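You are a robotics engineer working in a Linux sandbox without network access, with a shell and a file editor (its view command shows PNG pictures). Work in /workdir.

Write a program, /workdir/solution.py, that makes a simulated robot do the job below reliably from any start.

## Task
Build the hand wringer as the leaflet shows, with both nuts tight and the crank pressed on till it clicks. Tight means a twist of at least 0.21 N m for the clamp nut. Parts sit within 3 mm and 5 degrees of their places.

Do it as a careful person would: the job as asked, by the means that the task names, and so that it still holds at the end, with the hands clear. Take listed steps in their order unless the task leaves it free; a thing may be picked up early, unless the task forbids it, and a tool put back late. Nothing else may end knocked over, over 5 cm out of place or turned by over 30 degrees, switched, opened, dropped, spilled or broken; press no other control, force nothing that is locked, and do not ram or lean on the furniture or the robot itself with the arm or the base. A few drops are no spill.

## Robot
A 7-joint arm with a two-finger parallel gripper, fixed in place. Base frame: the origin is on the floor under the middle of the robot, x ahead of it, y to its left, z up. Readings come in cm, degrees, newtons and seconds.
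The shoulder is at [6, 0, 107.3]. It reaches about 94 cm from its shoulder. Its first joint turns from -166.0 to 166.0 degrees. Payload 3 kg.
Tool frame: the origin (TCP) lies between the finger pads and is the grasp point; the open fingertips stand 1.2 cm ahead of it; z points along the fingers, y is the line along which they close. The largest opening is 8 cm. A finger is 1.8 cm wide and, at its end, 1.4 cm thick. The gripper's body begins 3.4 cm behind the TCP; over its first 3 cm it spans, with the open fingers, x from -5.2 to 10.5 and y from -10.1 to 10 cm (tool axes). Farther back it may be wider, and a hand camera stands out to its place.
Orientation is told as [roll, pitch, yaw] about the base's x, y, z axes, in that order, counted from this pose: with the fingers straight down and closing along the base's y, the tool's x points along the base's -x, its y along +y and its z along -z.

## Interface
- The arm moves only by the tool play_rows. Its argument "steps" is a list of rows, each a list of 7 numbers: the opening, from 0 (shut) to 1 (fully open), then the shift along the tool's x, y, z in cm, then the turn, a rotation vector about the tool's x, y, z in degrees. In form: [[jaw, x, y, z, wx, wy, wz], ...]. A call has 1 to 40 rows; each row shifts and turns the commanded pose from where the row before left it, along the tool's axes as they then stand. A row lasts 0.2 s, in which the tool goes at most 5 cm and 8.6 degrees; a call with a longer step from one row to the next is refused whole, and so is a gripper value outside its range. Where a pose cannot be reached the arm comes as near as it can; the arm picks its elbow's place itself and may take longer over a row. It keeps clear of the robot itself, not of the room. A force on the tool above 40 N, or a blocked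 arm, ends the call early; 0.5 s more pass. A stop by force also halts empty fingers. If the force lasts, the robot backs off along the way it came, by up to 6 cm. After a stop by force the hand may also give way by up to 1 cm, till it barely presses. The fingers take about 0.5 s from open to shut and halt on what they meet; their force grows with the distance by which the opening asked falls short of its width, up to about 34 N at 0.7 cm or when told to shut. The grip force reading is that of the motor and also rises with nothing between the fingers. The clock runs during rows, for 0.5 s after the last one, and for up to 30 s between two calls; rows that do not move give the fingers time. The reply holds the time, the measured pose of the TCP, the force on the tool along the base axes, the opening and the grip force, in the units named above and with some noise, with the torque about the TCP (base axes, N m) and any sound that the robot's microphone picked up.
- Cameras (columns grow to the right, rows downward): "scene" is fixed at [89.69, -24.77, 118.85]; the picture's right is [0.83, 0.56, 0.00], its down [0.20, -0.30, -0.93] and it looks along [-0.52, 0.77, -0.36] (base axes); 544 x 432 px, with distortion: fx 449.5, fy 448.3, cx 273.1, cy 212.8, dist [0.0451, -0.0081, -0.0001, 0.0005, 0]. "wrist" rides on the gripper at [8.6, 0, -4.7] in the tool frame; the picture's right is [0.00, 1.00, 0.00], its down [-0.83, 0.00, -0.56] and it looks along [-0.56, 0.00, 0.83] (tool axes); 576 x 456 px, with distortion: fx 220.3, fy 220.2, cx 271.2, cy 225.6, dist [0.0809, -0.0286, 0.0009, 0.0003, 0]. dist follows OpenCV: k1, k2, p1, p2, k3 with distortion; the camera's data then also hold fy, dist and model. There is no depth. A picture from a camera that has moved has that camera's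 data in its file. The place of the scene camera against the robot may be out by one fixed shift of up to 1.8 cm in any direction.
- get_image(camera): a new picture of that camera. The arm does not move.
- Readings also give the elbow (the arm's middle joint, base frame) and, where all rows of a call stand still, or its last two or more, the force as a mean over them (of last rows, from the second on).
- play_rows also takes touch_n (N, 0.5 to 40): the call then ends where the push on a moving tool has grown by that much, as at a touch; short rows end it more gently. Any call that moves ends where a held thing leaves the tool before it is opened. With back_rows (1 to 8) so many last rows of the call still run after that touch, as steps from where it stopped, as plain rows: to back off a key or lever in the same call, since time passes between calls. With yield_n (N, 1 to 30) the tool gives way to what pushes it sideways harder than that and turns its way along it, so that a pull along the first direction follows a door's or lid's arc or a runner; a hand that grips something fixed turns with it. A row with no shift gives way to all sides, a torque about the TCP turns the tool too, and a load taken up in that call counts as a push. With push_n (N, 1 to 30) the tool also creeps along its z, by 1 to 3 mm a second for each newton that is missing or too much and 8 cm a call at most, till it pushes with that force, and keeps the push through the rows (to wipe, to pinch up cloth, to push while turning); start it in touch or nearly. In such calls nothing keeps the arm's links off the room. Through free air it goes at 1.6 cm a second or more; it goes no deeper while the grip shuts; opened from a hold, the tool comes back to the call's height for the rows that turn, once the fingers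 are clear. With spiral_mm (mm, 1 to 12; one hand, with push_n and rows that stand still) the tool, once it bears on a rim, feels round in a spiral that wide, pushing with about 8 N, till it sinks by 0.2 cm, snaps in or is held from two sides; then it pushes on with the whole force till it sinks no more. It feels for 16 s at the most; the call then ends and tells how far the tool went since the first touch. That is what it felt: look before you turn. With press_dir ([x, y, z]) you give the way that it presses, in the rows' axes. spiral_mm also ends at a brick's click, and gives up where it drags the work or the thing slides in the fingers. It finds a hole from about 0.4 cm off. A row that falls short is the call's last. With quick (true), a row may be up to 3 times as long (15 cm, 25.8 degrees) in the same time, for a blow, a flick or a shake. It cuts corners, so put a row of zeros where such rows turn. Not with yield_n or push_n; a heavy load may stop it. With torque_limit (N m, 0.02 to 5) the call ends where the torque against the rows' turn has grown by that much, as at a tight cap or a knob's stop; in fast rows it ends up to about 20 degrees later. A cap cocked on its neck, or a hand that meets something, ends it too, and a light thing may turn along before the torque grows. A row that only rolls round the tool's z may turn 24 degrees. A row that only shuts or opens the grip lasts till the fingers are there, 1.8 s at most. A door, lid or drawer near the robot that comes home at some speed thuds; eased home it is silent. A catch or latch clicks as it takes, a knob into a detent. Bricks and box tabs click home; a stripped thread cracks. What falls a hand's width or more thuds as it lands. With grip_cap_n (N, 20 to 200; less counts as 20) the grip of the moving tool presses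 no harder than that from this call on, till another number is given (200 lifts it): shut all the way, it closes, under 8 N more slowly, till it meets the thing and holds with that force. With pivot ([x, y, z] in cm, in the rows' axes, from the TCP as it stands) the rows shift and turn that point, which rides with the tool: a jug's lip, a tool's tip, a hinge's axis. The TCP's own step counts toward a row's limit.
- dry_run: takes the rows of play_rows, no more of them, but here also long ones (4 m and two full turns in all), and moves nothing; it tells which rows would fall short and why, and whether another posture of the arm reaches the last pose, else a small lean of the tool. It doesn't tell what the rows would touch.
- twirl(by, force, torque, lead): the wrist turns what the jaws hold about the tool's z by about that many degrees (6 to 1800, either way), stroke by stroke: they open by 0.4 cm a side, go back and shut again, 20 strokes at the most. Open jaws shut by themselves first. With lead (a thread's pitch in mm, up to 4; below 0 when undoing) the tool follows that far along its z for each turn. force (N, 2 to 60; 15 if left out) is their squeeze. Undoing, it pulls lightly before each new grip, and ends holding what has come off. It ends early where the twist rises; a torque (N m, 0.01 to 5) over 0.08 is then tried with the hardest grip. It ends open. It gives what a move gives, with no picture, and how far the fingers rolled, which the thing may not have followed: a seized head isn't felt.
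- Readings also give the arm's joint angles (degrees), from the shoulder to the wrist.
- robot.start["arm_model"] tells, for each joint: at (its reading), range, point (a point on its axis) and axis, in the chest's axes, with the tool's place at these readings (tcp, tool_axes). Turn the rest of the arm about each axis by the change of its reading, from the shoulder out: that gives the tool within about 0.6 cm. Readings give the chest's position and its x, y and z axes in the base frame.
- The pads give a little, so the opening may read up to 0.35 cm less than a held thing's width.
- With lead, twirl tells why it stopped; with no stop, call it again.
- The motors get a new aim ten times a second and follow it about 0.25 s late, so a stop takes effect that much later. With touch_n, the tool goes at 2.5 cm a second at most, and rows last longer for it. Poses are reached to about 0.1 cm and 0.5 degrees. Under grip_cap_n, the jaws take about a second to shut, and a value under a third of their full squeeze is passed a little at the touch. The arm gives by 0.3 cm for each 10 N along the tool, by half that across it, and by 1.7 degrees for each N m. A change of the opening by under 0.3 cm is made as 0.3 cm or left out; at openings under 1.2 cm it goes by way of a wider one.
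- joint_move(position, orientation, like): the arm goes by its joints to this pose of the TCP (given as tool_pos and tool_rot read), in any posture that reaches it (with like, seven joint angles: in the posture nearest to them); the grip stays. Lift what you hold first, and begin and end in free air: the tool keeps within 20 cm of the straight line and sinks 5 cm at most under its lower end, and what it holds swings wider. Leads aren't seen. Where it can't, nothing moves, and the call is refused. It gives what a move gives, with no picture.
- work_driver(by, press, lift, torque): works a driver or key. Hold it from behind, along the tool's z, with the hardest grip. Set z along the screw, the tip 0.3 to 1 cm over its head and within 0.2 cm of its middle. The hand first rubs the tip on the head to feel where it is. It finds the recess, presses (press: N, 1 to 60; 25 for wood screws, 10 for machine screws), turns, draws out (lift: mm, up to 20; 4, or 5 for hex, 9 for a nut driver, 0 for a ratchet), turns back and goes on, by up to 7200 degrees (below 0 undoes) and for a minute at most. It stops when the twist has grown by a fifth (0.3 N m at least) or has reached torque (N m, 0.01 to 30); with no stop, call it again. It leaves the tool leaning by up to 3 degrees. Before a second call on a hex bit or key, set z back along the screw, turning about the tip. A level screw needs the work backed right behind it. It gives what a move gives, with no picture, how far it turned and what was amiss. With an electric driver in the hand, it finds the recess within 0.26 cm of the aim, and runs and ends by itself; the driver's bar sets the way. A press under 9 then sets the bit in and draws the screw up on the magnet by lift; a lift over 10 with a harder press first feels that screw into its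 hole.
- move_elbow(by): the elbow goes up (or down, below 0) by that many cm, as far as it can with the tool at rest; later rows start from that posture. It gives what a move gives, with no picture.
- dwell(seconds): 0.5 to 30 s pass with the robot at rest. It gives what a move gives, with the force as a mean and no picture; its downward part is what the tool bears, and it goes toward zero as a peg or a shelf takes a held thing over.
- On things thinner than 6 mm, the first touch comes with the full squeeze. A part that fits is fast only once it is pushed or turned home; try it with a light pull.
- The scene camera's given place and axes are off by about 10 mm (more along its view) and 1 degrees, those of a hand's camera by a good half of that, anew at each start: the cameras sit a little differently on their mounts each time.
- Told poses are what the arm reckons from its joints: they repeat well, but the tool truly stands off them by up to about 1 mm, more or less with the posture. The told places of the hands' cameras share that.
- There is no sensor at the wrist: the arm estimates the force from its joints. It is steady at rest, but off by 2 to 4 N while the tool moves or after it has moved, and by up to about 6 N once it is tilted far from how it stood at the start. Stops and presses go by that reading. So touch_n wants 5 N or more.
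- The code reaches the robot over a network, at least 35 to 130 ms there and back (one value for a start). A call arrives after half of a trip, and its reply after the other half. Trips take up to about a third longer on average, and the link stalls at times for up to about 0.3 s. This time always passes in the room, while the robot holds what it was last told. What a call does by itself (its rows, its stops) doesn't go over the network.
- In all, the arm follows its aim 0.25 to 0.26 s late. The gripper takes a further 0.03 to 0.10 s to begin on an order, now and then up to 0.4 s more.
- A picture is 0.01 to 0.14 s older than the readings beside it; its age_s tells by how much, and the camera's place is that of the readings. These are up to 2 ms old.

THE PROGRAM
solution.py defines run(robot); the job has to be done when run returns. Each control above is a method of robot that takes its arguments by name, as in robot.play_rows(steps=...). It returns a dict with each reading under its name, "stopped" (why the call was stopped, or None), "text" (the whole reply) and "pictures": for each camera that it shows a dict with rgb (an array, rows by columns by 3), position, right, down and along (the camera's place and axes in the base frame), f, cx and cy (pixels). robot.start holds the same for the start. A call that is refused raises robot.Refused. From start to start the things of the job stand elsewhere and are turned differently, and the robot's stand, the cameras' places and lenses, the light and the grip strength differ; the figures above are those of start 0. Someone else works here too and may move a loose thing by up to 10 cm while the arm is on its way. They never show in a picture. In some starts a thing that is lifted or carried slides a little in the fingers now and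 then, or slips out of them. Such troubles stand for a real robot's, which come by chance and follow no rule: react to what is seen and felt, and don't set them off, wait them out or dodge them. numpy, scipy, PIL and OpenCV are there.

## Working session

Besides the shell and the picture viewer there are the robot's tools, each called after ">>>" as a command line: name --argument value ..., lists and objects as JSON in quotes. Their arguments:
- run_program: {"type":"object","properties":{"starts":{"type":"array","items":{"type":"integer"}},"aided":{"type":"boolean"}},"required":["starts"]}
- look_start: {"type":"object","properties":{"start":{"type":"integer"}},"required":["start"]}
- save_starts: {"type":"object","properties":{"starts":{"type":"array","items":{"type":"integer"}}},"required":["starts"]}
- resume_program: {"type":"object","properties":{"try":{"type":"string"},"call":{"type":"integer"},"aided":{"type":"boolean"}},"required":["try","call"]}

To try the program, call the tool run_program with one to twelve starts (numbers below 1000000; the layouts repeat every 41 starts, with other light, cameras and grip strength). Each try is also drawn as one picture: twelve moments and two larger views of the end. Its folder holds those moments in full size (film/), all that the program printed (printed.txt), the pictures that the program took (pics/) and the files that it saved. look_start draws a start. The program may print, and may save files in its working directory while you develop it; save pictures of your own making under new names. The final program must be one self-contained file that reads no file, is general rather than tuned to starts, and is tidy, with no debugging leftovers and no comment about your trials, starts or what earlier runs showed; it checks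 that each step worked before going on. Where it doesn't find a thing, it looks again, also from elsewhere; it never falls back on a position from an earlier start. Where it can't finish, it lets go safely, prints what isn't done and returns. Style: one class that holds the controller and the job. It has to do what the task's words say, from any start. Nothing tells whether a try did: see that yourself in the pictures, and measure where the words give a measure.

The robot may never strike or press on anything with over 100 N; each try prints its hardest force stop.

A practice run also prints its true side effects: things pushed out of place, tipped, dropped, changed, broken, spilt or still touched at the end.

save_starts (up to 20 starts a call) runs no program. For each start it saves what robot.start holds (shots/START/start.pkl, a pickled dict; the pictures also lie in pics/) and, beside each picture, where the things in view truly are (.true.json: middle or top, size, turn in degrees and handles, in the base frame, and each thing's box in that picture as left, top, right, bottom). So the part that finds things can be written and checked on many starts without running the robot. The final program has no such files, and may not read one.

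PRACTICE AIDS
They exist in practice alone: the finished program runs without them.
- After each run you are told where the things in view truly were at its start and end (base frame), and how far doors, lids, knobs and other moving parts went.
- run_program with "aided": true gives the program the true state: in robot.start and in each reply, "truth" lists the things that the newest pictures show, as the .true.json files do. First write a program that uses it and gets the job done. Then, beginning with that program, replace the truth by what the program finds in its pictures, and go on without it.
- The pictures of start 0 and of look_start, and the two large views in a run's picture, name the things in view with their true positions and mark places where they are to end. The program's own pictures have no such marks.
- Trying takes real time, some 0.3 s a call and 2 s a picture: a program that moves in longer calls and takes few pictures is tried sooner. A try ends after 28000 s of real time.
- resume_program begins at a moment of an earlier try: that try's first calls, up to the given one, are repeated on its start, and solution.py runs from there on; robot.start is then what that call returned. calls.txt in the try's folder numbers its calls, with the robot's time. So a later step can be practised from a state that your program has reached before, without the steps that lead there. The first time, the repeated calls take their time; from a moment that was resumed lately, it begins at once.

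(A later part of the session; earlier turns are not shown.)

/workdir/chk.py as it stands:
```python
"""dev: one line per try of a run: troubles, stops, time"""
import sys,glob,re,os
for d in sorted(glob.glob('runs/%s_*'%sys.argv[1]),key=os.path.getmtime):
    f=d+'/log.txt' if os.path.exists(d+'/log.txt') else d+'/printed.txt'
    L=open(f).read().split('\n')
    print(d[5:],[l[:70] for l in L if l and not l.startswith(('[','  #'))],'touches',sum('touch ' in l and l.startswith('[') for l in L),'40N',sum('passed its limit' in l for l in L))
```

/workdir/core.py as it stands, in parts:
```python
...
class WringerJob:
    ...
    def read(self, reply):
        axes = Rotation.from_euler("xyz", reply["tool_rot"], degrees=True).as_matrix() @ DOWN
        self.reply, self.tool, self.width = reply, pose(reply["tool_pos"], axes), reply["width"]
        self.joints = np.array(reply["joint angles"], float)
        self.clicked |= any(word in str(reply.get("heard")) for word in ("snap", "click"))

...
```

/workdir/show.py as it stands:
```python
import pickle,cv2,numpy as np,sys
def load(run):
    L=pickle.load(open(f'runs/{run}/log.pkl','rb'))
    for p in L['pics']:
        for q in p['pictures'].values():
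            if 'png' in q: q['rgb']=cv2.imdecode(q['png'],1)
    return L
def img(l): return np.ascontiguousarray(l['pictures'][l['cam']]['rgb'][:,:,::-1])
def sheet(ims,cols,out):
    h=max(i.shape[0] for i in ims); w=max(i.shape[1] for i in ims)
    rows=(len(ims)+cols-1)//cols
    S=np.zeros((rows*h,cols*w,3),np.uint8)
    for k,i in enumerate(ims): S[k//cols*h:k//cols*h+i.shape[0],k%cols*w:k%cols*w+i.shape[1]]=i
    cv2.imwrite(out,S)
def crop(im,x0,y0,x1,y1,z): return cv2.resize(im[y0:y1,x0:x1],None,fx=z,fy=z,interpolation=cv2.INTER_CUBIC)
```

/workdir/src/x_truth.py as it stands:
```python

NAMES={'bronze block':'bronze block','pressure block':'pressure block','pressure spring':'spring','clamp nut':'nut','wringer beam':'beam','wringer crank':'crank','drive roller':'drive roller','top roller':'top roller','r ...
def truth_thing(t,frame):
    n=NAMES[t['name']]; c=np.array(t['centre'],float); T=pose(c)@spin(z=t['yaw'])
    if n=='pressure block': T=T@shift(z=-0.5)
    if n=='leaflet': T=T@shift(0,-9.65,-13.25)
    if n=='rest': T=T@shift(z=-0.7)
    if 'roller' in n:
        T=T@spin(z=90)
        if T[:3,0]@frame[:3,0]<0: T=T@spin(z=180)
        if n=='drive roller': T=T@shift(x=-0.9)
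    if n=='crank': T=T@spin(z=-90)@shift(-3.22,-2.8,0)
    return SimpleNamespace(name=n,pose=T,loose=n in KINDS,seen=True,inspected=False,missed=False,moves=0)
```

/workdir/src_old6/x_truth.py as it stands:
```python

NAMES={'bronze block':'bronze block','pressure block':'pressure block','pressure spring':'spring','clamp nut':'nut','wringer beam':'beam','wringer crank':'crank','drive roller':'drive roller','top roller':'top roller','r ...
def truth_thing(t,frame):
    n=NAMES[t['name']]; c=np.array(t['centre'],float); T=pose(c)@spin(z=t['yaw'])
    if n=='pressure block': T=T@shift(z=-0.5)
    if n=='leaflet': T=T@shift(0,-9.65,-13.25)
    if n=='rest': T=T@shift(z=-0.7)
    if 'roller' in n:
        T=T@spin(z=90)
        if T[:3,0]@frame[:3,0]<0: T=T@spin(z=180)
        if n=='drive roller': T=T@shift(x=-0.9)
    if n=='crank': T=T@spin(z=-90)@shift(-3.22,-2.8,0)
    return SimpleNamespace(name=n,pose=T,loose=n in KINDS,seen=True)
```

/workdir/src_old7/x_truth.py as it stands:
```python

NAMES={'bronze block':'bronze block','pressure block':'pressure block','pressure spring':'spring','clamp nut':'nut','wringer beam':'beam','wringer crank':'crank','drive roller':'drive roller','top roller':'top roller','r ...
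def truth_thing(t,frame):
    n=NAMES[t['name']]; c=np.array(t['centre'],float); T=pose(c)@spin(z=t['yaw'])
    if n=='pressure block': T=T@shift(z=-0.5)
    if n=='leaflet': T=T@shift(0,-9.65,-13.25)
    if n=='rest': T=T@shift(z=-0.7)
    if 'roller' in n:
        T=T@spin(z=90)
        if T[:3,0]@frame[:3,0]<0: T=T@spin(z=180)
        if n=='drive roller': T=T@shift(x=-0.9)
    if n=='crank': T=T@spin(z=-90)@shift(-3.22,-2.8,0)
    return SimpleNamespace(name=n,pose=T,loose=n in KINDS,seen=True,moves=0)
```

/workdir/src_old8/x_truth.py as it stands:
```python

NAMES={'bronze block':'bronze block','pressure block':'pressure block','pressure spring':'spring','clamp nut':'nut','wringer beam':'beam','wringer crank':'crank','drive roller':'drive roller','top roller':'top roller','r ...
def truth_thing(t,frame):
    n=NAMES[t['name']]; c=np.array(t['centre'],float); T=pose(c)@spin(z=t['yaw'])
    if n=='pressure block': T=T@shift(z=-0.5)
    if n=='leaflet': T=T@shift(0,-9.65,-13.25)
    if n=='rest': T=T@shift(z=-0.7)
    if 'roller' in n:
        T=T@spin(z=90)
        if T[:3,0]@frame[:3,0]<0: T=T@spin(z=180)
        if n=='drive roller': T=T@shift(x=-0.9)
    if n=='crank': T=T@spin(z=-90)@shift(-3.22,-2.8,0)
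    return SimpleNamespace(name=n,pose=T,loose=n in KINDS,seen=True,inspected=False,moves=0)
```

>>> run_program --starts '[25,26,27,28,29,30]' --aided true

```text
start 25: the program ran to its end; ended at 1028 s after 287 calls; force stops 0; side effects: none; picture: runs/038_start25/film.png
truly, at the start (base frame, cm): drive roller middle [53.7, 5.8, 76.7], turned 178.0 degrees; top roller middle [47.4, 7.0, 76.7], turned 178.0 degrees; bronze block middle [56.1, 24.5, 75.1], turned -161.0 degrees; pressure block middle [77.1, 12.3, 75.4], turned 2.0 degrees; pressure spring middle [60.1, -13.2, 75.2], turned 169.0 degrees; bronze block middle [50.9, -10.4, 75.1], turned 79.0 degrees; pressure block middle [58.5, -19.6, 75.4], turned -118.0 degrees; pressure spring middle [65.8, -23.9, 75.2], turned 17.0 degrees; wringer beam middle [63.4, 49.7, 74.6], turned -16.0 degrees; clamp nut middle [68.2, -17.6, 74.8], turned 160.0 degrees; clamp nut middle [65.9, -8.5, 74.8], turned 109.0 degrees; wringer crank middle [62.3, 34.0, 75.0], turned 6.0 degrees; roller rest middle [50.4, 6.9, 74.7], turned -92.0 degrees
truly, at the end (base frame, cm): drive roller middle [65.1, 9.1, 82.4], turned 180.0 degrees; top roller middle [65.1, 10.0, 86.1], turned 0.0 degrees; pressure block middle [65.0, 21.0, 88.4], turned 90.0 degrees; bronze block middle [65.0, -1.0, 80.5], turned 90.0 degrees; pressure block middle [65.0, -1.0, 88.3], turned 90.0 degrees; pressure spring middle [65.0, -1.1, 89.9], turned -179.0 degrees; wringer beam middle [66.0, 10.1, 91.9], turned -90.0 degrees; clamp nut middle [67.1, -1.0, 93.3], turned 154.0 degrees; clamp nut middle [67.1, 21.0, 93.3], turned -129.0 degrees; wringer crank middle [65.1, -5.8, 79.6], turned 1.0 degrees;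 wringer leaflet middle [93.8, 8.1, 87.3], turned -79.0 degrees
The wringer is built.

start 26: the program ran to its end; ended at 1063 s after 314 calls; force stops 0; side effects: none; picture: runs/038_start26/film.png
truly, at the start (base frame, cm): drive roller middle [42.4, -28.9, 76.7], turned 138.0 degrees; top roller middle [38.3, -23.9, 76.7], turned 138.0 degrees; bronze block middle [50.8, -14.2, 75.1], turned -48.0 degrees; pressure block middle [61.9, -30.0, 75.4], turned 43.0 degrees; pressure spring middle [41.6, -57.8, 75.2], turned 15.0 degrees; bronze block middle [21.3, -44.0, 75.1], turned 1.0 degrees; pressure block middle [53.4, -56.0, 75.4], turned -37.0 degrees; pressure spring middle [21.7, -49.7, 75.2], turned -52.0 degrees; wringer beam middle [82.6, -23.4, 74.6], turned -76.0 degrees; clamp nut middle [27.0, -58.6, 74.8], turned 88.0 degrees; clamp nut middle [37.1, -62.4, 74.8], turned 139.0 degrees; wringer crank middle [70.9, -36.9, 75.0], turned -42.0 degrees; roller rest middle [40.5, -25.9, 74.7], turned -132.0 degrees
truly, at the end (base frame, cm): drive roller middle [48.9, -43.1, 82.4], turned 135.0 degrees; top roller middle [49.5, -42.5, 86.1], turned -45.0 degrees; bronze block middle [57.3, -34.6, 80.5], turned 45.0 degrees; pressure block middle [57.3, -34.7, 88.3], turned -135.0 degrees; pressure spring middle [57.2, -34.6, 89.9], turned -168.0 degrees; bronze block middle [41.7, -50.2, 80.5], turned 45.0 degrees; pressure block middle [41.7, -50.2, 88.3], turned -135.0 degrees; pressure spring middle [41.7, -50.2, 89.9], turned 115.0 degrees; wringer beam middle [50.3, -43.1, 91.9], turned -135.0 degrees; clamp nut middle [43.2, -51.7, 93.3], turned 74.0 degrees; clamp nut middle [58.8, -36.1, 93.3], turned -12.0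 degrees; wringer crank middle [38.4, -53.5, 79.6], turned 133.0 degrees; wringer leaflet middle [64.7, -67.3, 87.3], turned -131.0 degrees
The wringer is built.

start 27: the program ran to its end; ended at 1080 s after 378 calls; force stops 0; side effects: none; picture: runs/038_start27/film.png
truly, at the start (base frame, cm): drive roller middle [45.9, 2.7, 76.7], turned 171.0 degrees; top roller middle [39.7, 4.6, 76.7], turned 171.0 degrees; bronze block middle [48.2, 28.7, 75.1], turned 105.0 degrees; pressure block middle [56.7, 24.3, 75.4], turned -64.0 degrees; pressure spring middle [52.2, -13.1, 75.2], turned -19.0 degrees; bronze block middle [82.1, -28.1, 75.1], turned 5.0 degrees; pressure block middle [40.5, -17.1, 75.4], turned 7.0 degrees; pressure spring middle [60.5, -35.9, 75.2], turned 53.0 degrees; wringer beam middle [51.9, 42.0, 74.6], turned 139.0 degrees; clamp nut middle [54.8, -18.4, 74.8], turned 89.0 degrees; clamp nut middle [41.0, -25.8, 74.8], turned -164.0 degrees; wringer crank middle [65.5, 23.7, 75.0], turned 10.0 degrees; roller rest middle [42.7, 4.2, 74.7], turned -99.0 degrees
truly, at the end (base frame, cm): drive roller middle [60.0, -0.9, 82.4], turned 180.0 degrees; top roller middle [60.1, 0.1, 86.1], turned 0.0 degrees; bronze block middle [60.0, -11.0, 80.5], turned 90.0 degrees; pressure block middle [60.0, 11.1, 88.4], turned 90.0 degrees; pressure spring middle [60.0, 11.1, 90.0], turned 177.0 degrees; bronze block middle [60.0, 11.0, 80.5], turned -90.0 degrees; pressure block middle [60.0, -11.0, 88.3], turned -90.0 degrees; pressure spring middle [60.0, -11.0, 89.9], turned -144.0 degrees; wringer beam middle [61.0, 0.1, 91.9], turned -90.0 degrees; clamp nut middle [62.1, 11.0, 93.3], turned 58.0 degrees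; clamp nut middle [62.1, -11.0, 93.3], turned 179.0 degrees; wringer crank middle [60.2, -15.7, 79.6], turned 0.0 degrees
bronze block: the part is not where it lay
The wringer is built.

start 28: the program ran to its end; ended at 1207 s after 335 calls; force stops 0; side effects: none; picture: runs/038_start28/film.png
truly, at the start (base frame, cm): drive roller middle [51.9, 5.3, 76.7], turned -180.0 degrees; top roller middle [45.5, 6.1, 76.7], turned -180.0 degrees; bronze block middle [77.9, 27.8, 75.1], turned -91.0 degrees; pressure block middle [74.2, 12.2, 75.4], turned 105.0 degrees; pressure spring middle [62.7, -18.4, 75.2], turned -32.0 degrees; bronze block middle [57.6, -31.2, 75.1], turned 36.0 degrees; pressure block middle [75.5, -6.4, 75.4], turned -121.0 degrees; pressure spring middle [57.8, -2.8, 75.2], turned -159.0 degrees; wringer beam middle [51.6, 42.8, 74.6], turned 136.0 degrees; clamp nut middle [75.5, -12.7, 74.8], turned -86.0 degrees; clamp nut middle [57.8, -18.2, 74.8], turned 4.0 degrees; wringer crank middle [60.8, 23.0, 75.0], turned 16.0 degrees; roller rest middle [48.5, 6.1, 74.7], turned -90.0 degrees
truly, at the end (base frame, cm): drive roller middle [65.0, 4.1, 82.4], turned 180.0 degrees; top roller middle [65.0, 5.1, 86.1], turned 0.0 degrees; bronze block middle [65.0, 16.0, 80.5], turned 90.0 degrees; pressure block middle [65.0, 16.1, 88.4], turned 90.0 degrees; pressure spring middle [64.9, -6.0, 89.9], turned 117.0 degrees; bronze block middle [65.0, -6.0, 80.5], turned 90.0 degrees; pressure block middle [65.0, -6.0, 88.3], turned 90.0 degrees; pressure spring middle [65.0, 16.1, 90.0], turned 18.0 degrees; wringer beam middle [66.0, 5.0, 91.9], turned -90.0 degrees; clamp nut middle [67.1, 16.0, 93.3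], turned 81.0 degrees; clamp nut middle [67.1, -6.0, 93.3], turned -21.0 degrees; wringer crank middle [65.1, -10.8, 79.6], turned 1.0 degrees; wringer leaflet middle [91.1, 4.7, 87.3], turned -91.0 degrees
The wringer is built.

start 29: the program ran to its end; ended at 1071 s after 320 calls; force stops 0; side effects: none; picture: runs/038_start29/film.png
truly, at the start (base frame, cm): drive roller middle [57.9, 9.1, 76.7], turned 180.0 degrees; top roller middle [51.5, 10.0, 76.7], turned 180.0 degrees; bronze block middle [45.1, 6.8, 75.1], turned 96.0 degrees; pressure block middle [60.5, 26.8, 75.4], turned 10.0 degrees; pressure spring middle [70.5, -7.7, 75.2], turned -105.0 degrees; bronze block middle [49.6, -7.0, 75.1], turned -62.0 degrees; pressure block middle [69.3, -13.7, 75.4], turned 90.0 degrees; pressure spring middle [87.1, -25.3, 75.2], turned -62.0 degrees; wringer beam middle [58.4, 52.7, 74.6], turned -101.0 degrees; clamp nut middle [79.8, -5.4, 74.8], turned 88.0 degrees; clamp nut middle [65.1, -8.1, 74.8], turned 168.0 degrees; wringer crank middle [74.6, 28.3, 75.0], turned -1.0 degrees
truly, at the end (base frame, cm): drive roller middle [70.0, 9.1, 82.4], turned 180.0 degrees; top roller middle [70.0, 10.0, 86.1], turned 0.0 degrees; bronze block middle [70.0, 21.0, 80.5], turned -90.0 degrees; pressure block middle [70.0, 21.0, 88.3], turned 90.0 degrees; pressure spring middle [69.9, 21.0, 89.9], turned -156.0 degrees; bronze block middle [70.0, -1.0, 80.5], turned -90.0 degrees; pressure block middle [70.0, -1.0, 88.3], turned 90.0 degrees; pressure spring middle [70.0, -1.0, 89.9], turned -38.0 degrees; wringer beam middle [71.0, 10.0, 91.9], turned -90.0 degrees; clamp nut middle [72.1, 21.0, 93.3], turned 132.0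 degrees; clamp nut middle [72.1, -1.0, 93.3], turned 121.0 degrees; wringer crank middle [70.0, -5.7, 79.6], turned 3.0 degrees; wringer leaflet middle [96.6, 5.9, 87.3], turned -87.0 degrees
pressure block: the part is not where it lay
The wringer is built.

start 30: the program ran to its end; ended at 1017 s after 311 calls; force stops 0; side effects: none; picture: runs/038_start30/film.png
truly, at the start (base frame, cm): drive roller middle [45.7, 22.7, 76.7], turned -131.0 degrees; top roller middle [40.9, 18.4, 76.7], turned -131.0 degrees; bronze block middle [22.0, 33.3, 75.1], turned 23.0 degrees; pressure block middle [49.2, 62.3, 75.4], turned 135.0 degrees; pressure spring middle [77.3, -2.4, 75.2], turned -97.0 degrees; bronze block middle [61.7, 38.5, 75.1], turned 31.0 degrees; pressure block middle [69.2, 18.1, 75.4], turned 154.0 degrees; pressure spring middle [67.9, 23.4, 75.2], turned -66.0 degrees; wringer beam middle [26.2, 42.4, 74.6], turned 134.0 degrees; clamp nut middle [71.7, 27.1, 74.8], turned -41.0 degrees; clamp nut middle [61.0, 5.6, 74.8], turned 163.0 degrees; wringer crank middle [39.8, 49.0, 75.0], turned 14.0 degrees
truly, at the end (base frame, cm): drive roller middle [53.7, 31.2, 82.4], turned -135.0 degrees; top roller middle [53.1, 31.9, 86.1], turned 45.0 degrees; bronze block middle [45.2, 39.6, 80.5], turned 135.0 degrees; pressure block middle [45.3, 39.6, 88.3], turned -45.0 degrees; pressure spring middle [60.7, 24.0, 89.9], turned 89.0 degrees; bronze block middle [60.8, 24.0, 80.5], turned 135.0 degrees; pressure block middle [60.8, 24.1, 88.3], turned 135.0 degrees; pressure spring middle [45.3, 39.5, 89.9], turned 123.0 degrees; wringer beam middle [53.7, 32.6, 91.9], turned -45.0 degrees; clamp nut middle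 [46.7, 41.1, 93.3], turned 79.0 degrees; clamp nut middle [62.3, 25.5, 93.3], turned 151.0 degrees; wringer crank middle [64.2, 20.8, 79.6], turned 46.0 degrees; wringer leaflet middle [80.5, 43.4, 87.3], turned -42.0 degrees
bronze block: something is in the way
The wringer is built.
```

```bash
cd /workdir; python3 chk.py 038; grep -B6 -A14 "not where it lay" runs/038_start27/log.txt | cut -c1-200; echo; grep -B4 -A10 "not where it lay" runs/038_start29/log.txt | cut -c1-200; echo; grep -B8 -A10 "in the way" runs/038_start30/log.txt | cut -c1-200
```

```text
038_start29 ['pressure block: the part is not where it lay', 'The wringer is built.'] touches 17 40N 0
038_start25 ['The wringer is built.'] touches 14 40N 0
038_start26 ['The wringer is built.'] touches 15 40N 0
038_start30 ['bronze block: something is in the way', 'The wringer is built.'] touches 21 40N 0
038_start27 ['bronze block: the part is not where it lay', 'The wringer is built.'] touches 45 40N 0
038_start28 ['The wringer is built.'] touches 20 40N 0
[12 22] frame [ 59.985   0.002  73.987  -0.002   0.003 -89.939] mount [ 0.228  0.279 -0.641 -0.618  0.08  -0.065] unseen []
[12 22] awkward [] cpu 23
[12 22] STEP bronze block call 12
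[12 22] take bronze block [28.  22.   1.1] lean 14 w 1.9 jaw 3.9 q3 0 plan_seating cpu 23
[14 50]   fit settle 1 [0. 0. 0. 0. 0. 0.] q0.00
bronze block: the part is not where it lay
[18 59] inspect bronze block [33.8 21.7  1.1] tilt 0
[24 75]    pose_at views 3
[24 75]    -> True [33.89 21.73  1.07] tilt 0 truth-est [0.04 0.05 0.04] tilt0
[24 75] take bronze block [-28.7 -11.8   1.1] lean 0 w 1.9 jaw 3.9 q3 0 plan_seating cpu 27
[27 88]   fit settle 1 [-0.08  0.03  0.    0.    0.   -0.5 ] q0.88
[32 96]   hold w 1.85 truth-est (tool) [-0.04 -0.05 -0.16] tilt0
[34 102]   hold w 1.85 truth-est (tool) [-0.03 -0.04 -0.16] tilt0
[40 115]   painted 11 0.33
[42 119]   painted 129 0.88
[42 119]   seated truth-seat [0.   0.   0.01] tilt0
[42 119] STEP bronze block call 42
[42 119] take bronze block [33.9 21.7  1.1] lean 14 w 3.0 jaw 5.0 q3 -0 plan_setting_down cpu 30
[44 126]   fit settle 1 [-0.03 -0.   -0.    0.   -0.    0.19] q0.89
[49 133]   hold w 2.97 truth-est (tool) [-0.07 -0.03 -0.07] tilt0

[99 260]   seated truth-seat [-0.01 -0.04 -0.01] tilt2
[99 260] STEP pressure block call 99
[99 260] take pressure block [-16.9  -9.5   0.9] lean 0 w 1.9 jaw 3.9 q3 0 plan_seating cpu 47
[101 266]   fit settle 1 [0. 0. 0. 0. 0. 0.] q0.00
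pressure block: the part is not where it lay
[105 277] inspect pressure block [-20.3 -15.8   0.9] tilt 0
[115 308]    pose_at views 3
[115 308]    -> True [-20.41 -15.76   0.89] tilt 0 truth-est [ 0.1  -0.08 -0.01] tilt0
[115 308] take pressure block [-20.4 -15.8   0.9] lean 0 w 1.9 jaw 3.9 q3 0 plan_seating cpu 51
[117 314]   fit settle 1 [-0.    0.    0.   -0.   -0.    0.57] q0.90
[122 321]   hold w 1.83 truth-est (tool) [-0.04  0.07  0.06] tilt0
[124 326]   hold w 1.83 truth-est (tool) [-0.1   0.01  0.06] tilt0
[130 339]   painted 193 0.83
[130 339]   seated truth-seat [-0.01 -0.04 -0.01] tilt1
[130 339] STEP spring call 130

[12 22] frame [ 53.025  31.788  74.003  -0.003   0.002 -45.092] mount [ 0.842  0.319  0.244 -0.377  0.539  0.445] unseen []
[12 22] awkward [] cpu 40
[12 22] STEP bronze block call 12
[12 22] take bronze block [ 1.5 10.8  1.1] lean 0 w 1.9 jaw 3.9 q3 -64 plan_seating cpu 41
[16 62]   fit settle 1 [-0.04  0.13 -0.    0.    0.   -1.18] q0.87
[18 66]   touch 6 at [ 1.34 10.78  3.03] F [ 0.5 -0.9  0.8]
[19 68]   touch 8 at [ 1.31 10.84  2.27] F [-0.2 -1.3  0.3]
bronze block: something is in the way
[20 69] take bronze block [ 1.4 10.9  1.1] lean 0 w 1.9 jaw 3.9 q3 -64 plan_seating cpu 42
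[24 78]   fit settle 1 [ 0.01  0.02 -0.    0.    0.    0.35] q0.87
[26 83]   touch 6 at [ 1.26 10.98  2.44] F [-0.5  0.6  1.6]
[30 87]   hold w 1.84 truth-est (tool) [-0.25  0.02  0.07] tilt0
[32 92]   hold w 1.84 truth-est (tool) [-0.25  0.05  0.05] tilt0
[35 100]   touch 6 at [11.06 -0.05 18.29] F [-1.1  0.6  1. ]
[38 103]   touch 6 at [11.13 -0.17 18.18] F [-1.2  0.4  1.3]
[44 112]   painted 71 0.57
[48 120]   painted 131 0.86
[48 120]   seated truth-seat [-0.07  0.08 -0.  ] tilt0
```

```bash
cd /workdir; grep -n "STEP\|touch\|hold w\|seated" runs/038_start27/log.txt | cut -c1-140 | sed -n 1,120p
```

```text
3:[12 22] STEP bronze block call 12
12:[32 96]   hold w 1.85 truth-est (tool) [-0.04 -0.05 -0.16] tilt0
13:[34 102]   hold w 1.85 truth-est (tool) [-0.03 -0.04 -0.16] tilt0
16:[42 119]   seated truth-seat [0.   0.   0.01] tilt0
17:[42 119] STEP bronze block call 42
20:[49 133]   hold w 2.97 truth-est (tool) [-0.07 -0.03 -0.07] tilt0
21:[53 145]   hold w 2.97 truth-est (tool) [-0.08 -0.03 -0.11] tilt0
24:[64 163]   hold w 1.82 truth-est (tool) [-0.09  0.02  0.08] tilt0
25:[66 170]   hold w 1.82 truth-est (tool) [-0.12  0.05  0.08] tilt0
26:[69 177]   touch 6 at [-10.99   0.04  18.23] F [ 0.6 -1.7  1. ]
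27:[72 181]   touch 6 at [-10.96  -0.04  17.48] F [-2.   0.   0.6]
31:[80 194]   seated truth-seat [0.   0.03 0.01] tilt0
32:[80 194] STEP drive roller call 80
36:[89 212]   hold w 3.72 truth-est (tool) [-0.04 -0.05 -0.12] tilt90
37:[91 216]   hold w 3.72 truth-est (tool) [-0.08  0.02 -0.16] tilt90
38:[96 239]   touch 6 at [ 0.02 -0.01  8.28] F [-1.7 -0.1 -3.3]
40:[99 243]   seated truth-seat [0.   0.01 0.04] tilt90
41:[99 243] STEP top roller call 99
45:[108 262]   hold w 3.72 truth-est (tool) [-0.13 -0.03 -0.06] tilt90
46:[110 267]   hold w 3.72 truth-est (tool) [-0.08 -0.   -0.06] tilt90
47:[114 284]   touch 6 at [-0.04 -0.04 12.07] F [ 0.6 -1.3 -1.8]
49:[117 288]   seated truth-seat [-0.1   0.01 -0.01] tilt90
50:[117 288] STEP pressure block call 117
53:[126 305]   hold w 1.82 truth-est (tool) [-0.16 -0.02 -0.02] tilt0
54:[128 310]   hold w 1.82 truth-est (tool) [-0.19  0.02 -0.03] tilt0
55:[131 318]   touch 6 at [11.07 -0.   17.97] F [-1.3 -0.5  2. ]
56:[134 321]   touch 6 at [11.13 -0.07 17.92] F [-1.1 -1.4  2.3]
57:[137 324]   touch 6 at [11.11  0.04 18.05] F [-1.5 -1.4  1.5]
58:[140 328]   touch 6 at [11.   -0.11 17.94] F [-0.4 -0.9  1.9]
59:[143 332]   touch 6 at [10.91 -0.04 17.98] F [ 1.1 -2.   1.8]
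60:[146 335]   touch 6 at [11.07 -0.19 17.6 ] F [-1.1 -0.4  1.9]
61:[147 337]   touch 10 at [11.06 -0.17 17.58] F [-1.8 -1.4  1.7]
63:[151 343]   seated truth-seat [0.   0.   0.01] tilt1
64:[151 343] STEP pressure block call 151
67:[158 356]   hold w 1.82 truth-est (tool) [-0.03 -0.03 -0.05] tilt0
68:[160 364]   hold w 1.82 truth-est (tool) [ 0.04 -0.04 -0.01] tilt0
69:[163 371]   touch 6 at [-11.02   0.05  17.96] F [ 0.1 -2.1  1.9]
70:[166 375]   touch 6 at [-10.97  -0.05  17.64] F [-0.8 -2.   0.9]
71:[167 376]   touch 10 at [-10.96  -0.04  17.64] F [-0.3 -1.4  1.2]
73:[171 382]   seated truth-seat [0.   0.03 0.11] tilt4
74:[171 382] STEP spring call 171
77:[178 398]   hold w 1.43 truth-est (tool) [ 0.04 -0.05  0.08] tilt0
78:[180 405]   hold w 1.43 truth-est (tool) [0.05 0.02 0.18] tilt0
79:[183 415]   touch 6 at [11.01  0.02 16.12] F [ 0.1 -0.7  2.5]
81:[186 418]   seated truth-seat [0.   0.   0.01] tilt1
82:[186 418] STEP spring call 186
85:[193 434]   hold w 1.43 truth-est (tool) [-0.02 -0.04 -0.06] tilt0
86:[195 442]   hold w 1.43 truth-est (tool) [ 0.05  0.01 -0.06] tilt0
87:[198 449]   touch 6 at [-11.05   0.07  18.26] F [-1.3 -0.5  2.6]
89:[204 458]   seated truth-seat [0.2  0.13 0.11] tilt4
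90:[204 458] STEP beam call 204
94:[215 481]   hold w 4.54 truth-est (tool) [-0.03 -0.02 -0.12] tilt0
95:[218 492]   hold w 4.54 truth-est (tool) [-0.14  0.05 -0.02] tilt0
96:[221 496]   touch 6 at [ 0.02  1.12 20.38] F [ 0.2 -2.1  2.2]
97:[224 499]   touch 6 at [ 0.15  1.06 20.46] F [-2.2 -0.4  1.7]
98:[227 502]   touch 6 at [-0.08  1.14 20.4 ] F [ 0.1 -2.3  0.5]
100:[233 512]   seated truth-seat [-0.1  -0.01  0.01] tilt0
101:[233 512] STEP nut call 233
104:[240 526]   hold w 2.91 truth-est (tool) [-0.2  -0.05 -0.02] tilt0
105:[242 531]   hold w 2.91 truth-est (tool) [-0.21 -0.06 -0.  ] tilt0
106:[245 534]   touch 6 at [10.98  2.06 20.6 ] F [ 0.5 -1.1  1.2]
107:[248 538]   touch 6 at [11.07  2.02 20.6 ] F [-0.5 -1.5  1.7]
108:[251 542]   touch 6 at [11.1   2.14 20.69] F [ 0.1 -2.5  3.1]
109:[254 546]   touch 6 at [10.99  1.95 19.9 ] F [ 0.3 -1.6  1.3]
115:[265 722]   seated truth-seat [0.   0.   0.01] tilt0
116:[265 722] STEP nut call 265
119:[272 734]   hold w 2.86 truth-est (tool) [-0.12  0.   -0.06] tilt0
120:[274 740]   hold w 2.86 truth-est (tool) [-0.13  0.01 -0.01] tilt0
121:[277 744]   touch 6 at [-11.02   2.11  20.58] F [-1.5 -1.3  0.2]
122:[280 748]   touch 6 at [-10.93   1.98  19.88] F [-1.8 -1.2  2.1]
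129:[293 950]   seated truth-seat [0.   0.03 0.01] tilt0
130:[293 950] STEP crank call 293
134:[304 970]   hold w 1.96 truth-est (tool) [-0.21  0.03  0.  ] tilt90
135:[306 979]   hold w 1.96 truth-est (tool) [-0.16 -0.05  0.24] tilt89
136:[309 985]   touch 6 at [14.1   0.03  8.36] F [-1.  -2.4  0.9]
137:[312 989]   touch 6 at [14.08  0.02  8.22] F [-0.5 -0.3  1.1]
138:[315 992]   touch 6 at [14.11  0.08  8.19] F [ 0.2 -1.1  0.8]
139:[318 996]   touch 6 at [14.09 -0.11  8.31] F [ 1.3 -1.4 -0. ]
140:[321 1000]   touch 6 at [14.12 -0.08  8.4 ] F [-1.3 -1.4  1.5]
141:[324 1003]   touch 6 at [14.1   0.19  8.35] F [-1.1 -0.4  0.3]
142:[327 1007]   touch 6 at [14.09  0.07  8.49] F [-0.5 -1.  -0.6]
143:[330 1010]   touch 6 at [14.11 -0.15  8.28] F [ 0.5 -1.5 -1.8]
144:[333 1014]   touch 6 at [14.09 -0.02  8.1 ] F [ 0.3 -1.8 -0. ]
145:[336 1018]   touch 6 at [14.09 -0.13  8.12] F [ 0.8 -1.5 -0. ]
146:[339 1021]   touch 6 at [14.08  0.28  8.26] F [-0.2 -2.3 -0.4]
147:[342 1025]   touch 6 at [14.08  0.2   8.08] F [ 0.4 -0.7  0.6]
148:[345 1028]   touch 6 at [14.08  0.23  8.51] F [-0.3 -1.4 -0.2]
149:[348 1032]   touch 6 at [14.11  0.27  8.33] F [-0.5 -0.3 -0.1]
150:[351 1036]   touch 6 at [14.09  0.16  8.6 ] F [-1.5 -1.5  0.7]
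151:[354 1039]   touch 6 at [14.07  0.06  8.65] F [ 1.1 -2.1 -0.4]
152:[357 1043]   touch 6 at [14.08 -0.19  8.54] F [-0.4 -1.8 -0.6]
153:[360 1046]   touch 6 at [13.98 -0.1   8.71] F [-0.4  0.1  1.7]
154:[363 1050]   touch 6 at [13.93 -0.17  8.82] F [-0.9 -0.5  0.3]
155:[366 1053]   touch 6 at [14.09 -0.25  8.6 ] F [-0.1  0.4  0.6]
156:  #369 play_rows {'steps': 15, 'touch_n': 6} t 1058.5 p [65.53, -17.53, 82.96] [0.3, -0.1, 89.8] F [-2.2, -3.4, 1.5] M [0.13, -0.2, 0.1]
158:[373 1063]   seated truth-seat [ 0.05 -0.    0.14] tilt90
159:[373 1063] STEP crank's last turn call 373
161:[377 1076]   seated truth-seat [0.05 0.2  0.04] tilt90
```

```bash
cd /workdir; cat sv.py | head -40; cat holdtest2.py | head -50; python3 - <<'EOF'
import glob,re
for f in sorted(glob.glob('runs/03[0-9]*/log.txt')):
    s=open(f).read()
    if 'STEP crank call' not in s: continue
    t=s[s.index('STEP crank call'):]
    t=t[t.rindex('take crank'):] if 'take crank' in t else ''
    print(f[5:-8],t.split('\n')[0][:75],'touch',t.count('touch 6'),re.findall(r'truth-est \(tool\) (\[.*?\])',t))
EOF
```

```text
from show import *
from core import *
import glob
np.set_printoptions(suppress=True,linewidth=160)
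def six(T): return np.r_[T[:3,3],turn_of(T)].round(3)
def merged(L):
    out=[]
    for ts in [L['start'].get('truth') or []]+[l['truth'] or [] for l in L['pics']]:
        for t in ts:
            if not any(o['name']==t['name'] and np.linalg.norm(np.subtract(o['centre'],t['centre']))<1 for o in out): out.append(t)
    return out
def job(L):
    class R: start=L['start']
    j=WringerJob(R); j.mount=L['mount']; j.table_tone=L['tone']; j.frame=L['frame']; j.table=j.frame[2,3]
    return j
def view(j,l):
    j.width=l['width']; return j.view_of(l['pictures'][l['cam']],l['cam']=='wrist')
def dots(im,v,P,c,z=1):
    for u in project(v,P): cv2.circle(im,tuple(int(x) for x in np.rint((u+.5)*z-.5)),1,c,-1)
"""in-hand fits: translation only against free, on logged check_hold pictures"""
import os; os.environ['OMP_NUM_THREADS']=os.environ['OPENBLAS_NUM_THREADS']='1'
from sv import *
exec(open('src/x_truth.py').read())
OFF={'pressure block':(0,0,.5),'drive roller':(.9,0,0),'crank':(3.35,2.8,0)}
def one(run):
    L=load(run); j=job(L); out=[]
    for p in L['pics']:
        if p['name'][-1]!='check_hold' or not p.get('held'): continue
        v=view(j,p); name=p['held']; T=v.tool@p['in_hand']
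        ts=[t for t in p['truth'] or [] if NAMES.get(t['name'])==name and np.linalg.norm(t['centre']-apply(T,OFF.get(name,(0,0,0))))<2]
        if not ts: continue
        t=ts[0]; j.things=[x for x in p['things'] if not(x.name==name and x.loose)]; others=j.solids_besides()
        r=dict(run=run,n=p['n'],name=name,tilt=t['tilt'],lean=lean(v.tool))
        for key,sig in (('none',(.001,)*3+(.01,)*3),('shift',(.3,.06,.3,.3,.3,.3)),('free',(.3,.06,.3,1,4,.5))):
            m,q=j.fit(placed(T,SHAPES[name]),pose(apply(T,SHAPES[name][0].pose[:3,3]) if SIZES[name]<3 else v.tool[:3,3],v.tool[:3,:3]),[v],sig,(14,9,5,3) if key!='none' else (3,),others)
            U=m@T; r[key]=dict(q=q,err=(t['centre']-apply(U,OFF.get(name,(0,0,0))))@v.tool[:3,:3],d=apart(U,T),tilt=np.degrees(np.arccos(np.clip(U[2,2 if 'roller' not in name and name!='crank' else 0],-1,1))))
        out.append(r)
    return out
if __name__=='__main__':
    from multiprocessing import Pool
    runs=[f.split('/')[1] for f in sorted(glob.glob('runs/03*/log.pkl'))]
    with Pool(2) as p: R=sum(p.map(one,runs),[])
    pickle.dump(R,open('/tmp/hold.pkl','wb')); print(len(R))
030_start0 take crank [-26. -14.   1.] lean 0 w 2.0 jaw 4.0 q3 0 plan_seating cpu 77 touch 1 ['[-0.1  -0.01 -0.1 ]', '[-0.07 -0.03 -0.03]']
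030_start14 take crank [ 26. -16.   1.] lean 0 w 2.0 jaw 4.0 q3 0 plan_seating cpu 55 touch 0 ['[-0.    0.06 -0.1 ]', '[-0.   -0.05 -0.04]']
030_start17 take crank [-24. -16.   1.] lean 7 w 2.0 jaw 4.0 q3 0 plan_seating cpu 66 touch 0 ['[ 0.05 -0.01 -0.13]', '[-0.01 -0.06 -0.03]']
031_start11 take crank [-26. -22.   1.] lean 0 w 2.0 jaw 4.0 q3 -0 plan_seating cpu 58 touch 4 ['[-0.12 -0.07  0.04]', '[-0.07 -0.08 -0.02]']
031_start13 take crank [-25.7  -0.9   1. ] lean 0 w 2.0 jaw 4.0 q3 -35 plan_seating cpu touch 1 ['[-0.12  0.01  0.01]', '[-0.07  0.07 -0.04]']
031_start18 take crank [-21.3  -2.4   1. ] lean 0 w 2.0 jaw 4.0 q3 -0 plan_seating cpu  touch 2 ['[-0.07  0.04 -0.  ]', '[-0.09  0.05  0.01]']
032_start10 take crank [-15.7   8.1   1. ] lean 0 w 2.0 jaw 4.0 q3 -0 plan_seating cpu  touch 12 ['[-0.18 -0.07  0.11]', '[-0.22 -0.03  0.31]']
033_start5 take crank [-24. -16.   1.] lean 0 w 2.0 jaw 4.0 q3 0 plan_seating cpu 114 touch 1 ['[-0.12 -0.14 -0.14]', '[-0.06 -0.14 -0.11]']
035_start12 take crank [28. -4.  1.] lean 0 w 2.0 jaw 4.0 q3 -0 plan_seating cpu 37 touch 0 ['[-0.09 -0.02 -0.11]', '[-0.11  0.02 -0.13]']
035_start15 take crank [-24. -10.   1.] lean 7 w 2.0 jaw 4.0 q3 -34 plan_seating cpu 55 touch 3 ['[-0.07  0.05 -0.01]', '[-0.12 -0.05  0.08]']
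035_start20 take crank [28.  4.  1.] lean 0 w 2.0 jaw 4.0 q3 -0 plan_seating cpu 44 touch 0 ['[-0.05 -0.04 -0.07]', '[-0.05 -0.1  -0.01]']
035_start21 take crank [30.  2.  1.] lean 0 w 2.0 jaw 4.0 q3 -0 plan_seating cpu 34 touch 0 ['[-0.02 -0.06 -0.06]', '[-0.03 -0.01 -0.02]']
035_start22 take crank [-30.  -4.   1.] lean 0 w 2.0 jaw 4.0 q3 0 plan_seating cpu 63 touch 1 ['[-0.07 -0.03 -0.04]', '[-0.16 -0.05  0.05]']
035_start23 take crank [-22.3   0.2   1. ] lean 0 w 2.0 jaw 4.0 q3 -34 plan_seating cpu touch 7 ['[-0.18  0.09  0.01]', '[-0.18  0.09  0.15]']
037_start21 take crank [30.  2.  1.] lean 0 w 2.0 jaw 4.0 q3 -0 plan_seating cpu 10 touch 0 ['[-0.1  -0.08 -0.12]', '[-0.07 -0.04 -0.1 ]']
038_start25 take crank [-27.   -5.9   1. ] lean 7 w 2.0 jaw 4.0 q3 -1 plan_seating cpu  touch 0 ['[-0.15 -0.   -0.07]', '[-0.12 -0.02 -0.11]']
038_start26 take crank [-22.2   8.2   1. ] lean 0 w 2.0 jaw 4.0 q3 -62 plan_seating cpu touch 2 ['[-0.14 -0.03  0.05]', '[-0.2  -0.03 -0.02]']
038_start27 take crank [-26.5   2.1   1. ] lean 0 w 2.0 jaw 4.0 q3 0 plan_seating cpu 4 touch 20 ['[-0.21  0.03  0.  ]', '[-0.16 -0.05  0.24]']
038_start28 take crank [-28. -10.   1.] lean 7 w 2.0 jaw 4.0 q3 -1 plan_seating cpu 73 touch 0 ['[-0.07 -0.   -0.06]', '[ 0.   -0.02 -0.1 ]']
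038_start29 take crank [-26. -12.   1.] lean 0 w 2.0 jaw 4.0 q3 0 plan_seating cpu 76 touch 2 ['[0.   0.01 0.03]', '[-0.03  0.06  0.08]']
038_start30 take crank [-28.  -2.   1.] lean 7 w 2.0 jaw 4.0 q3 -1 plan_seating cpu 80 touch 0 ['[-0.06  0.05 -0.15]', '[-0.09 -0.02 -0.13]']
```

```bash
cd /workdir; sed -i "s/class R: start=L\['start'\]/class R: start=L['start']; Refused=KeyError/" sv.py; python3 cranktest.py 2>&1 | cut -c1-210
```

```text
032_start10 282 take   hub[-5.  6.  0.] | q0.64 ez-0.02 | q0.63 ez-0.01 | q0.65 ez-0.02 [ 0.25 -0.01 -0.01  0.4  -0.35  0.37] hub[ 0.21 -0.04 -0.  ] e0 -0.01
032_start10 306 take   hub[-5.  6.  0.] | q0.73 ez 0.10 | q0.75 ez 0.11 | q0.75 ez-0.02 [ 0.09  0.   -0.16  1.15 -0.62 -0.09] hub[ 0.09  0.   -0.1 ] e0 -0.14
032_start10 308 carry  hub[-5.  6.  0.] | q0.57 ez 0.30 | q0.57 ez 0.30 | q0.71 ez 0.06 [-0.04  0.    0.08  4.89  0.06  0.25] hub[-0.07 -0.05  0.56] e0 0.39
035_start12 263 take   hub[0. 1. 0.] | q0.52 ez-0.03 | q0.52 ez-0.10 | q0.54 ez-0.06 [ 0.03 -0.01  0.03  0.37 -0.38  0.07] hub[ 0.03 -0.01  0.03] e0 -0.06
035_start12 267 carry  hub[0. 1. 0.] | q0.56 ez 0.03 | q0.58 ez 0.02 | q0.58 ez 0.02 [ 0.06 -0.02 -0.   -0.17 -0.36 -0.1 ] hub[ 0.06 -0.02 -0.01] e0 0.00
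035_start12 280 take   hub[-5.  6.  0.] | q0.68 ez 0.01 | q0.69 ez 0.01 | q0.67 ez-0.00 [ 0.03 -0.01 -0.11  0.39 -0.31  0.26] hub[ 0.   -0.04 -0.1 ] e0 -0.10
035_start12 282 carry  hub[-5.  6.  0.] | q0.70 ez-0.01 | q0.72 ez-0.00 | q0.69 ez-0.02 [ 0.02 -0.01 -0.11  0.31 -0.23  0.2 ] hub[-0.   -0.03 -0.1 ] e0 -0.12
035_start15  43 take   hub[0. 1. 0.] | q0.54 ez-0.04 | q0.52 ez-0.04 | q0.52 ez-0.06 [-0.01 -0.01  0.   -0.8  -0.63 -0.14] hub[-0.01 -0.01 -0.01] e0 -0.06
035_start15  45 carry  hub[0. 1. 0.] | q0.55 ez-0.08 | q0.56 ez-0.14 | q0.54 ez-0.11 [-0.02 -0.    0.01 -0.36 -0.56 -0.12] hub[-0.02  0.    0.  ] e0 -0.11
035_start15 323 take   hub[ 5. -6.  1.] | q0.84 ez-0.02 | q0.88 ez-0.04 | q0.89 ez-0.04 [ 0.01  0.02 -0.01  1.46  0.06 -0.09] hub[ 0.   -0.01 -0.16] e0 -0.13
035_start15 325 carry  hub[ 5. -6.  1.] | q0.79 ez 0.03 | q0.83 ez 0.04 | q0.84 ez 0.04 [-0.03 -0.01  0.   -1.78  1.33  0.25] hub[0.01 0.04 0.06] e0 0.09
035_start20 319 take   hub[3. 2. 1.] | q0.78 ez-0.11 | q0.81 ez-0.09 | q0.81 ez-0.09 [ 0.04 -0.01  0.02 -0.57 -0.01 -0.59] hub[ 0.06 -0.02 -0.  ] e0 -0.06
035_start20 321 carry  hub[3. 2. 1.] | q0.81 ez-0.10 | q0.81 ez-0.08 | q0.80 ez-0.09 [ 0.05 -0.    0.01 -0.08  0.2  -0.52] hub[ 0.07 -0.03  0.  ] e0 -0.07
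035_start20 334 take   hub[-5.  6.  0.] | q0.64 ez-0.00 | q0.64 ez-0.00 | q0.64 ez-0.01 [ 0.06  0.   -0.08  0.49 -0.56  0.28] hub[ 0.03 -0.02 -0.08] e0 -0.09
035_start20 336 carry  hub[-5.  6.  0.] | q0.71 ez 0.06 | q0.72 ez 0.06 | q0.72 ez 0.05 [ 0.06  0.01 -0.08  0.32 -0.52  0.22] hub[ 0.03 -0.01 -0.09] e0 -0.03
035_start21 257 take   hub[-1. -0.  0.] | q0.66 ez-0.07 | q0.73 ez-0.07 | q0.69 ez-0.07 [ 0.07  0.1  -0.03  0.32 -0.93  0.59] hub[ 0.06  0.09 -0.04] e0 -0.07
035_start21 260 carry  hub[-1. -0.  0.] | q0.77 ez-0.03 | q0.81 ez-0.03 | q0.80 ez-0.04 [ 0.06  0.1  -0.02  0.32 -0.8   0.54] hub[ 0.05  0.09 -0.03] e0 -0.03
035_start21 273 take   hub[-5.  6.  0.] | q0.56 ez-0.03 | q0.55 ez-0.03 | q0.56 ez-0.03 [ 0.11  0.04 -0.06  0.23 -0.31  0.53] hub[ 0.05 -0.01 -0.07] e0 -0.09
035_start21 275 carry  hub[-5.  6.  0.] | q0.64 ez 0.04 | q0.64 ez 0.05 | q0.64 ez 0.04 [ 0.12  0.05 -0.07  0.1  -0.22  0.48] hub[ 0.07  0.01 -0.08] e0 -0.03
035_start22 327 take   hub[-1. -0.  0.] | q0.81 ez-0.08 | q0.83 ez-0.09 | q0.85 ez-0.09 [ 0.02  0.09  0.05  0.85 -0.39  0.49] hub[0.02 0.08 0.05] e0 -0.06
035_start22 329 carry  hub[-1. -0.  0.] | q0.83 ez-0.04 | q0.85 ez-0.05 | q0.85 ez-0.05 [ 0.02  0.09  0.05  0.97 -0.43  0.57] hub[0.02 0.07 0.05] e0 -0.02
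035_start22 342 take   hub[-5.  6.  0.] | q0.70 ez-0.03 | q0.71 ez-0.01 | q0.71 ez-0.02 [ 0.15  0.04 -0.05  0.27 -0.09  0.56] hub[ 0.1  -0.01 -0.03] e0 -0.06
035_start22 345 carry  hub[-5.  6.  0.] | q0.56 ez 0.23 | q0.72 ez 0.06 | q0.74 ez 0.01 [ 0.11  0.07 -0.04  4.3   0.39  0.03] hub[0.11 0.02 0.42] e0 0.20
035_start23 397 take   hub[-5.  6.  0.] | q0.55 ez-0.01 | q0.53 ez-0.01 | q0.53 ez-0.03 [ 0.16 -0.06 -0.1   0.68 -0.27 -0.14] hub[ 0.17 -0.05 -0.05] e0 -0.10
035_start23 399 carry  hub[-5.  6.  0.] | q0.52 ez 0.16 | q0.61 ez 0.03 | q0.65 ez 0.01 [0.   0.01 0.01 2.91 0.34 0.21] hub[-0.02 -0.03  0.32] e0 0.17
037_start21 147 take   hub[-1. -0.  0.] | q0.69 ez-0.09 | q0.75 ez-0.10 | q0.76 ez-0.10 [ 0.    0.09  0.05  0.73 -0.34  0.26] hub[0.   0.08 0.05] e0 -0.07
037_start21 150 carry  hub[-1. -0.  0.] | q0.80 ez-0.09 | q0.80 ez-0.09 | q0.80 ez-0.09 [ 0.01  0.1   0.05  0.52 -0.21  0.24] hub[0.01 0.09 0.05] e0 -0.05
037_start21 163 take   hub[-5.  6.  0.] | q0.51 ez-0.02 | q0.55 ez-0.00 | q0.55 ez-0.01 [ 0.07  0.04 -0.06  0.27 -0.44  0.54] hub[ 0.01 -0.01 -0.08] e0 -0.08
037_start21 165 carry  hub[-5.  6.  0.] | q0.64 ez 0.02 | q0.64 ez 0.03 | q0.64 ez 0.02 [ 0.1   0.05 -0.08  0.11 -0.36  0.51] hub[ 0.04  0.01 -0.1 ] e0 -0.07
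038_start25 272 take   hub[ 5. -6.  1.] | q0.86 ez 0.07 | q0.84 ez 0.07 | q0.84 ez 0.07 [-0.04  0.02 -0.11  0.08  0.01  0.5 ] hub[ 0.01  0.06 -0.12] e0 -0.04
038_start25 274 carry  hub[ 5. -6.  1.] | q0.83 ez 0.05 | q0.80 ez 0.05 | q0.81 ez 0.05 [-0.04  0.02 -0.11  0.08  0.18  0.47] hub[ 0.01  0.06 -0.13] e0 -0.07
038_start26 292 take   hub[-5.  6.  0.] | q0.60 ez 0.03 | q0.60 ez 0.06 | q0.61 ez 0.04 [ 0.27 -0.   -0.06  0.49  0.14  0.26] hub[ 0.25 -0.03  0.  ] e0 0.01
038_start26 294 carry  hub[-5.  6.  0.] | q0.78 ez-0.02 | q0.81 ez-0.01 | q0.81 ez-0.02 [ 0.03  0.01 -0.03  0.27  0.19  0.1 ] hub[0.02 0.   0.01] e0 -0.03
038_start27 304 take   hub[-5.  6.  0.] | q0.67 ez 0.04 | q0.66 ez 0.03 | q0.66 ez 0.01 [ 0.04  0.01 -0.13  0.13 -0.41 -0.33] hub[ 0.06  0.04 -0.15] e0 -0.12
038_start27 306 carry  hub[-5.  6.  0.] | q0.57 ez 0.17 | q0.71 ez 0.04 | q0.72 ez 0.01 [-0.05  0.    0.06  3.52  0.43  0.12] hub[-0.06 -0.03  0.44] e0 0.25
038_start28 301 take   hub[ 1. -0.  0.] | q0.70 ez-0.04 | q0.66 ez-0.03 | q0.66 ez-0.03 [ 0.03 -0.   -0.05  0.69 -0.24 -0.32] hub[ 0.03 -0.01 -0.04] e0 -0.05
038_start28 305 carry  hub[ 1. -0.  0.] | q0.69 ez 0.03 | q0.71 ez 0.03 | q0.69 ez 0.01 [-0.02 -0.02 -0.02 -0.2  -0.65 -0.4 ] hub[-0.02 -0.02 -0.01] e0 -0.05
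038_start28 320 take   hub[ 5. -6.  1.] | q0.88 ez 0.04 | q0.90 ez 0.04 | q0.88 ez 0.03 [ 0.    0.01 -0.08  0.71 -0.12  0.08] hub[ 0.01  0.01 -0.13] e0 -0.07
038_start28 323 carry  hub[ 5. -6.  1.] | q0.84 ez 0.03 | q0.83 ez 0.03 | q0.83 ez 0.02 [ 0.02  0.   -0.1   0.38  0.05  0.09] hub[ 0.03  0.   -0.14] e0 -0.09
038_start29 282 take   hub[ 1. -0.  0.] | q0.78 ez 0.06 | q0.83 ez 0.06 | q0.82 ez 0.02 [-0.06 -0.02 -0.02 -0.6  -0.12 -0.37] hub[-0.06 -0.02 -0.02] e0 -0.04
038_start29 286 carry  hub[ 1. -0.  0.] | q0.79 ez 0.03 | q0.79 ez 0.03 | q0.80 ez 0.02 [-0.05 -0.02 -0.03 -0.71 -0.59 -0.47] hub[-0.05 -0.03 -0.02] e0 -0.07
038_start29 299 take   hub[-5.  6.  0.] | q0.61 ez 0.06 | q0.61 ez 0.07 | q0.59 ez 0.04 [ 0.16 -0.01 -0.1   0.6  -0.43  0.43] hub[ 0.12 -0.05 -0.08] e0 -0.04
038_start29 301 carry  hub[-5.  6.  0.] | q0.70 ez 0.09 | q0.67 ez 0.09 | q0.68 ez 0.08 [ 0.02  0.   -0.01  0.54 -0.13  0.22] hub[-0.   -0.02  0.03] e0 0.10
038_start30 279 take   hub[-1.  0.  0.] | q0.77 ez-0.06 | q0.84 ez-0.08 | q0.83 ez-0.08 [ 0.02  0.05  0.05  0.86 -0.71  0.6 ] hub[0.02 0.03 0.04] e0 -0.04
038_start30 281 carry  hub[-1.  0.  0.] | q0.76 ez-0.00 | q0.81 ez-0.02 | q0.82 ez-0.02 [ 0.03  0.06  0.03  0.71 -0.77  0.52] hub[0.03 0.04 0.02] e0 0.01
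038_start30 296 take   hub[ 5. -6.  1.] | q0.84 ez-0.02 | q0.83 ez-0.02 | q0.83 ez-0.03 [ 0.01  0.03 -0.1   0.06 -0.11  0.37] hub[ 0.04  0.06 -0.09] e0 -0.12
038_start30 298 carry  hub[ 5. -6.  1.] | q0.81 ez 0.01 | q0.82 ez 0.02 | q0.83 ez 0.01 [ 0.01  0.02 -0.1  -0.09  0.32  0.41] hub[ 0.06  0.06 -0.11] e0 -0.09
```

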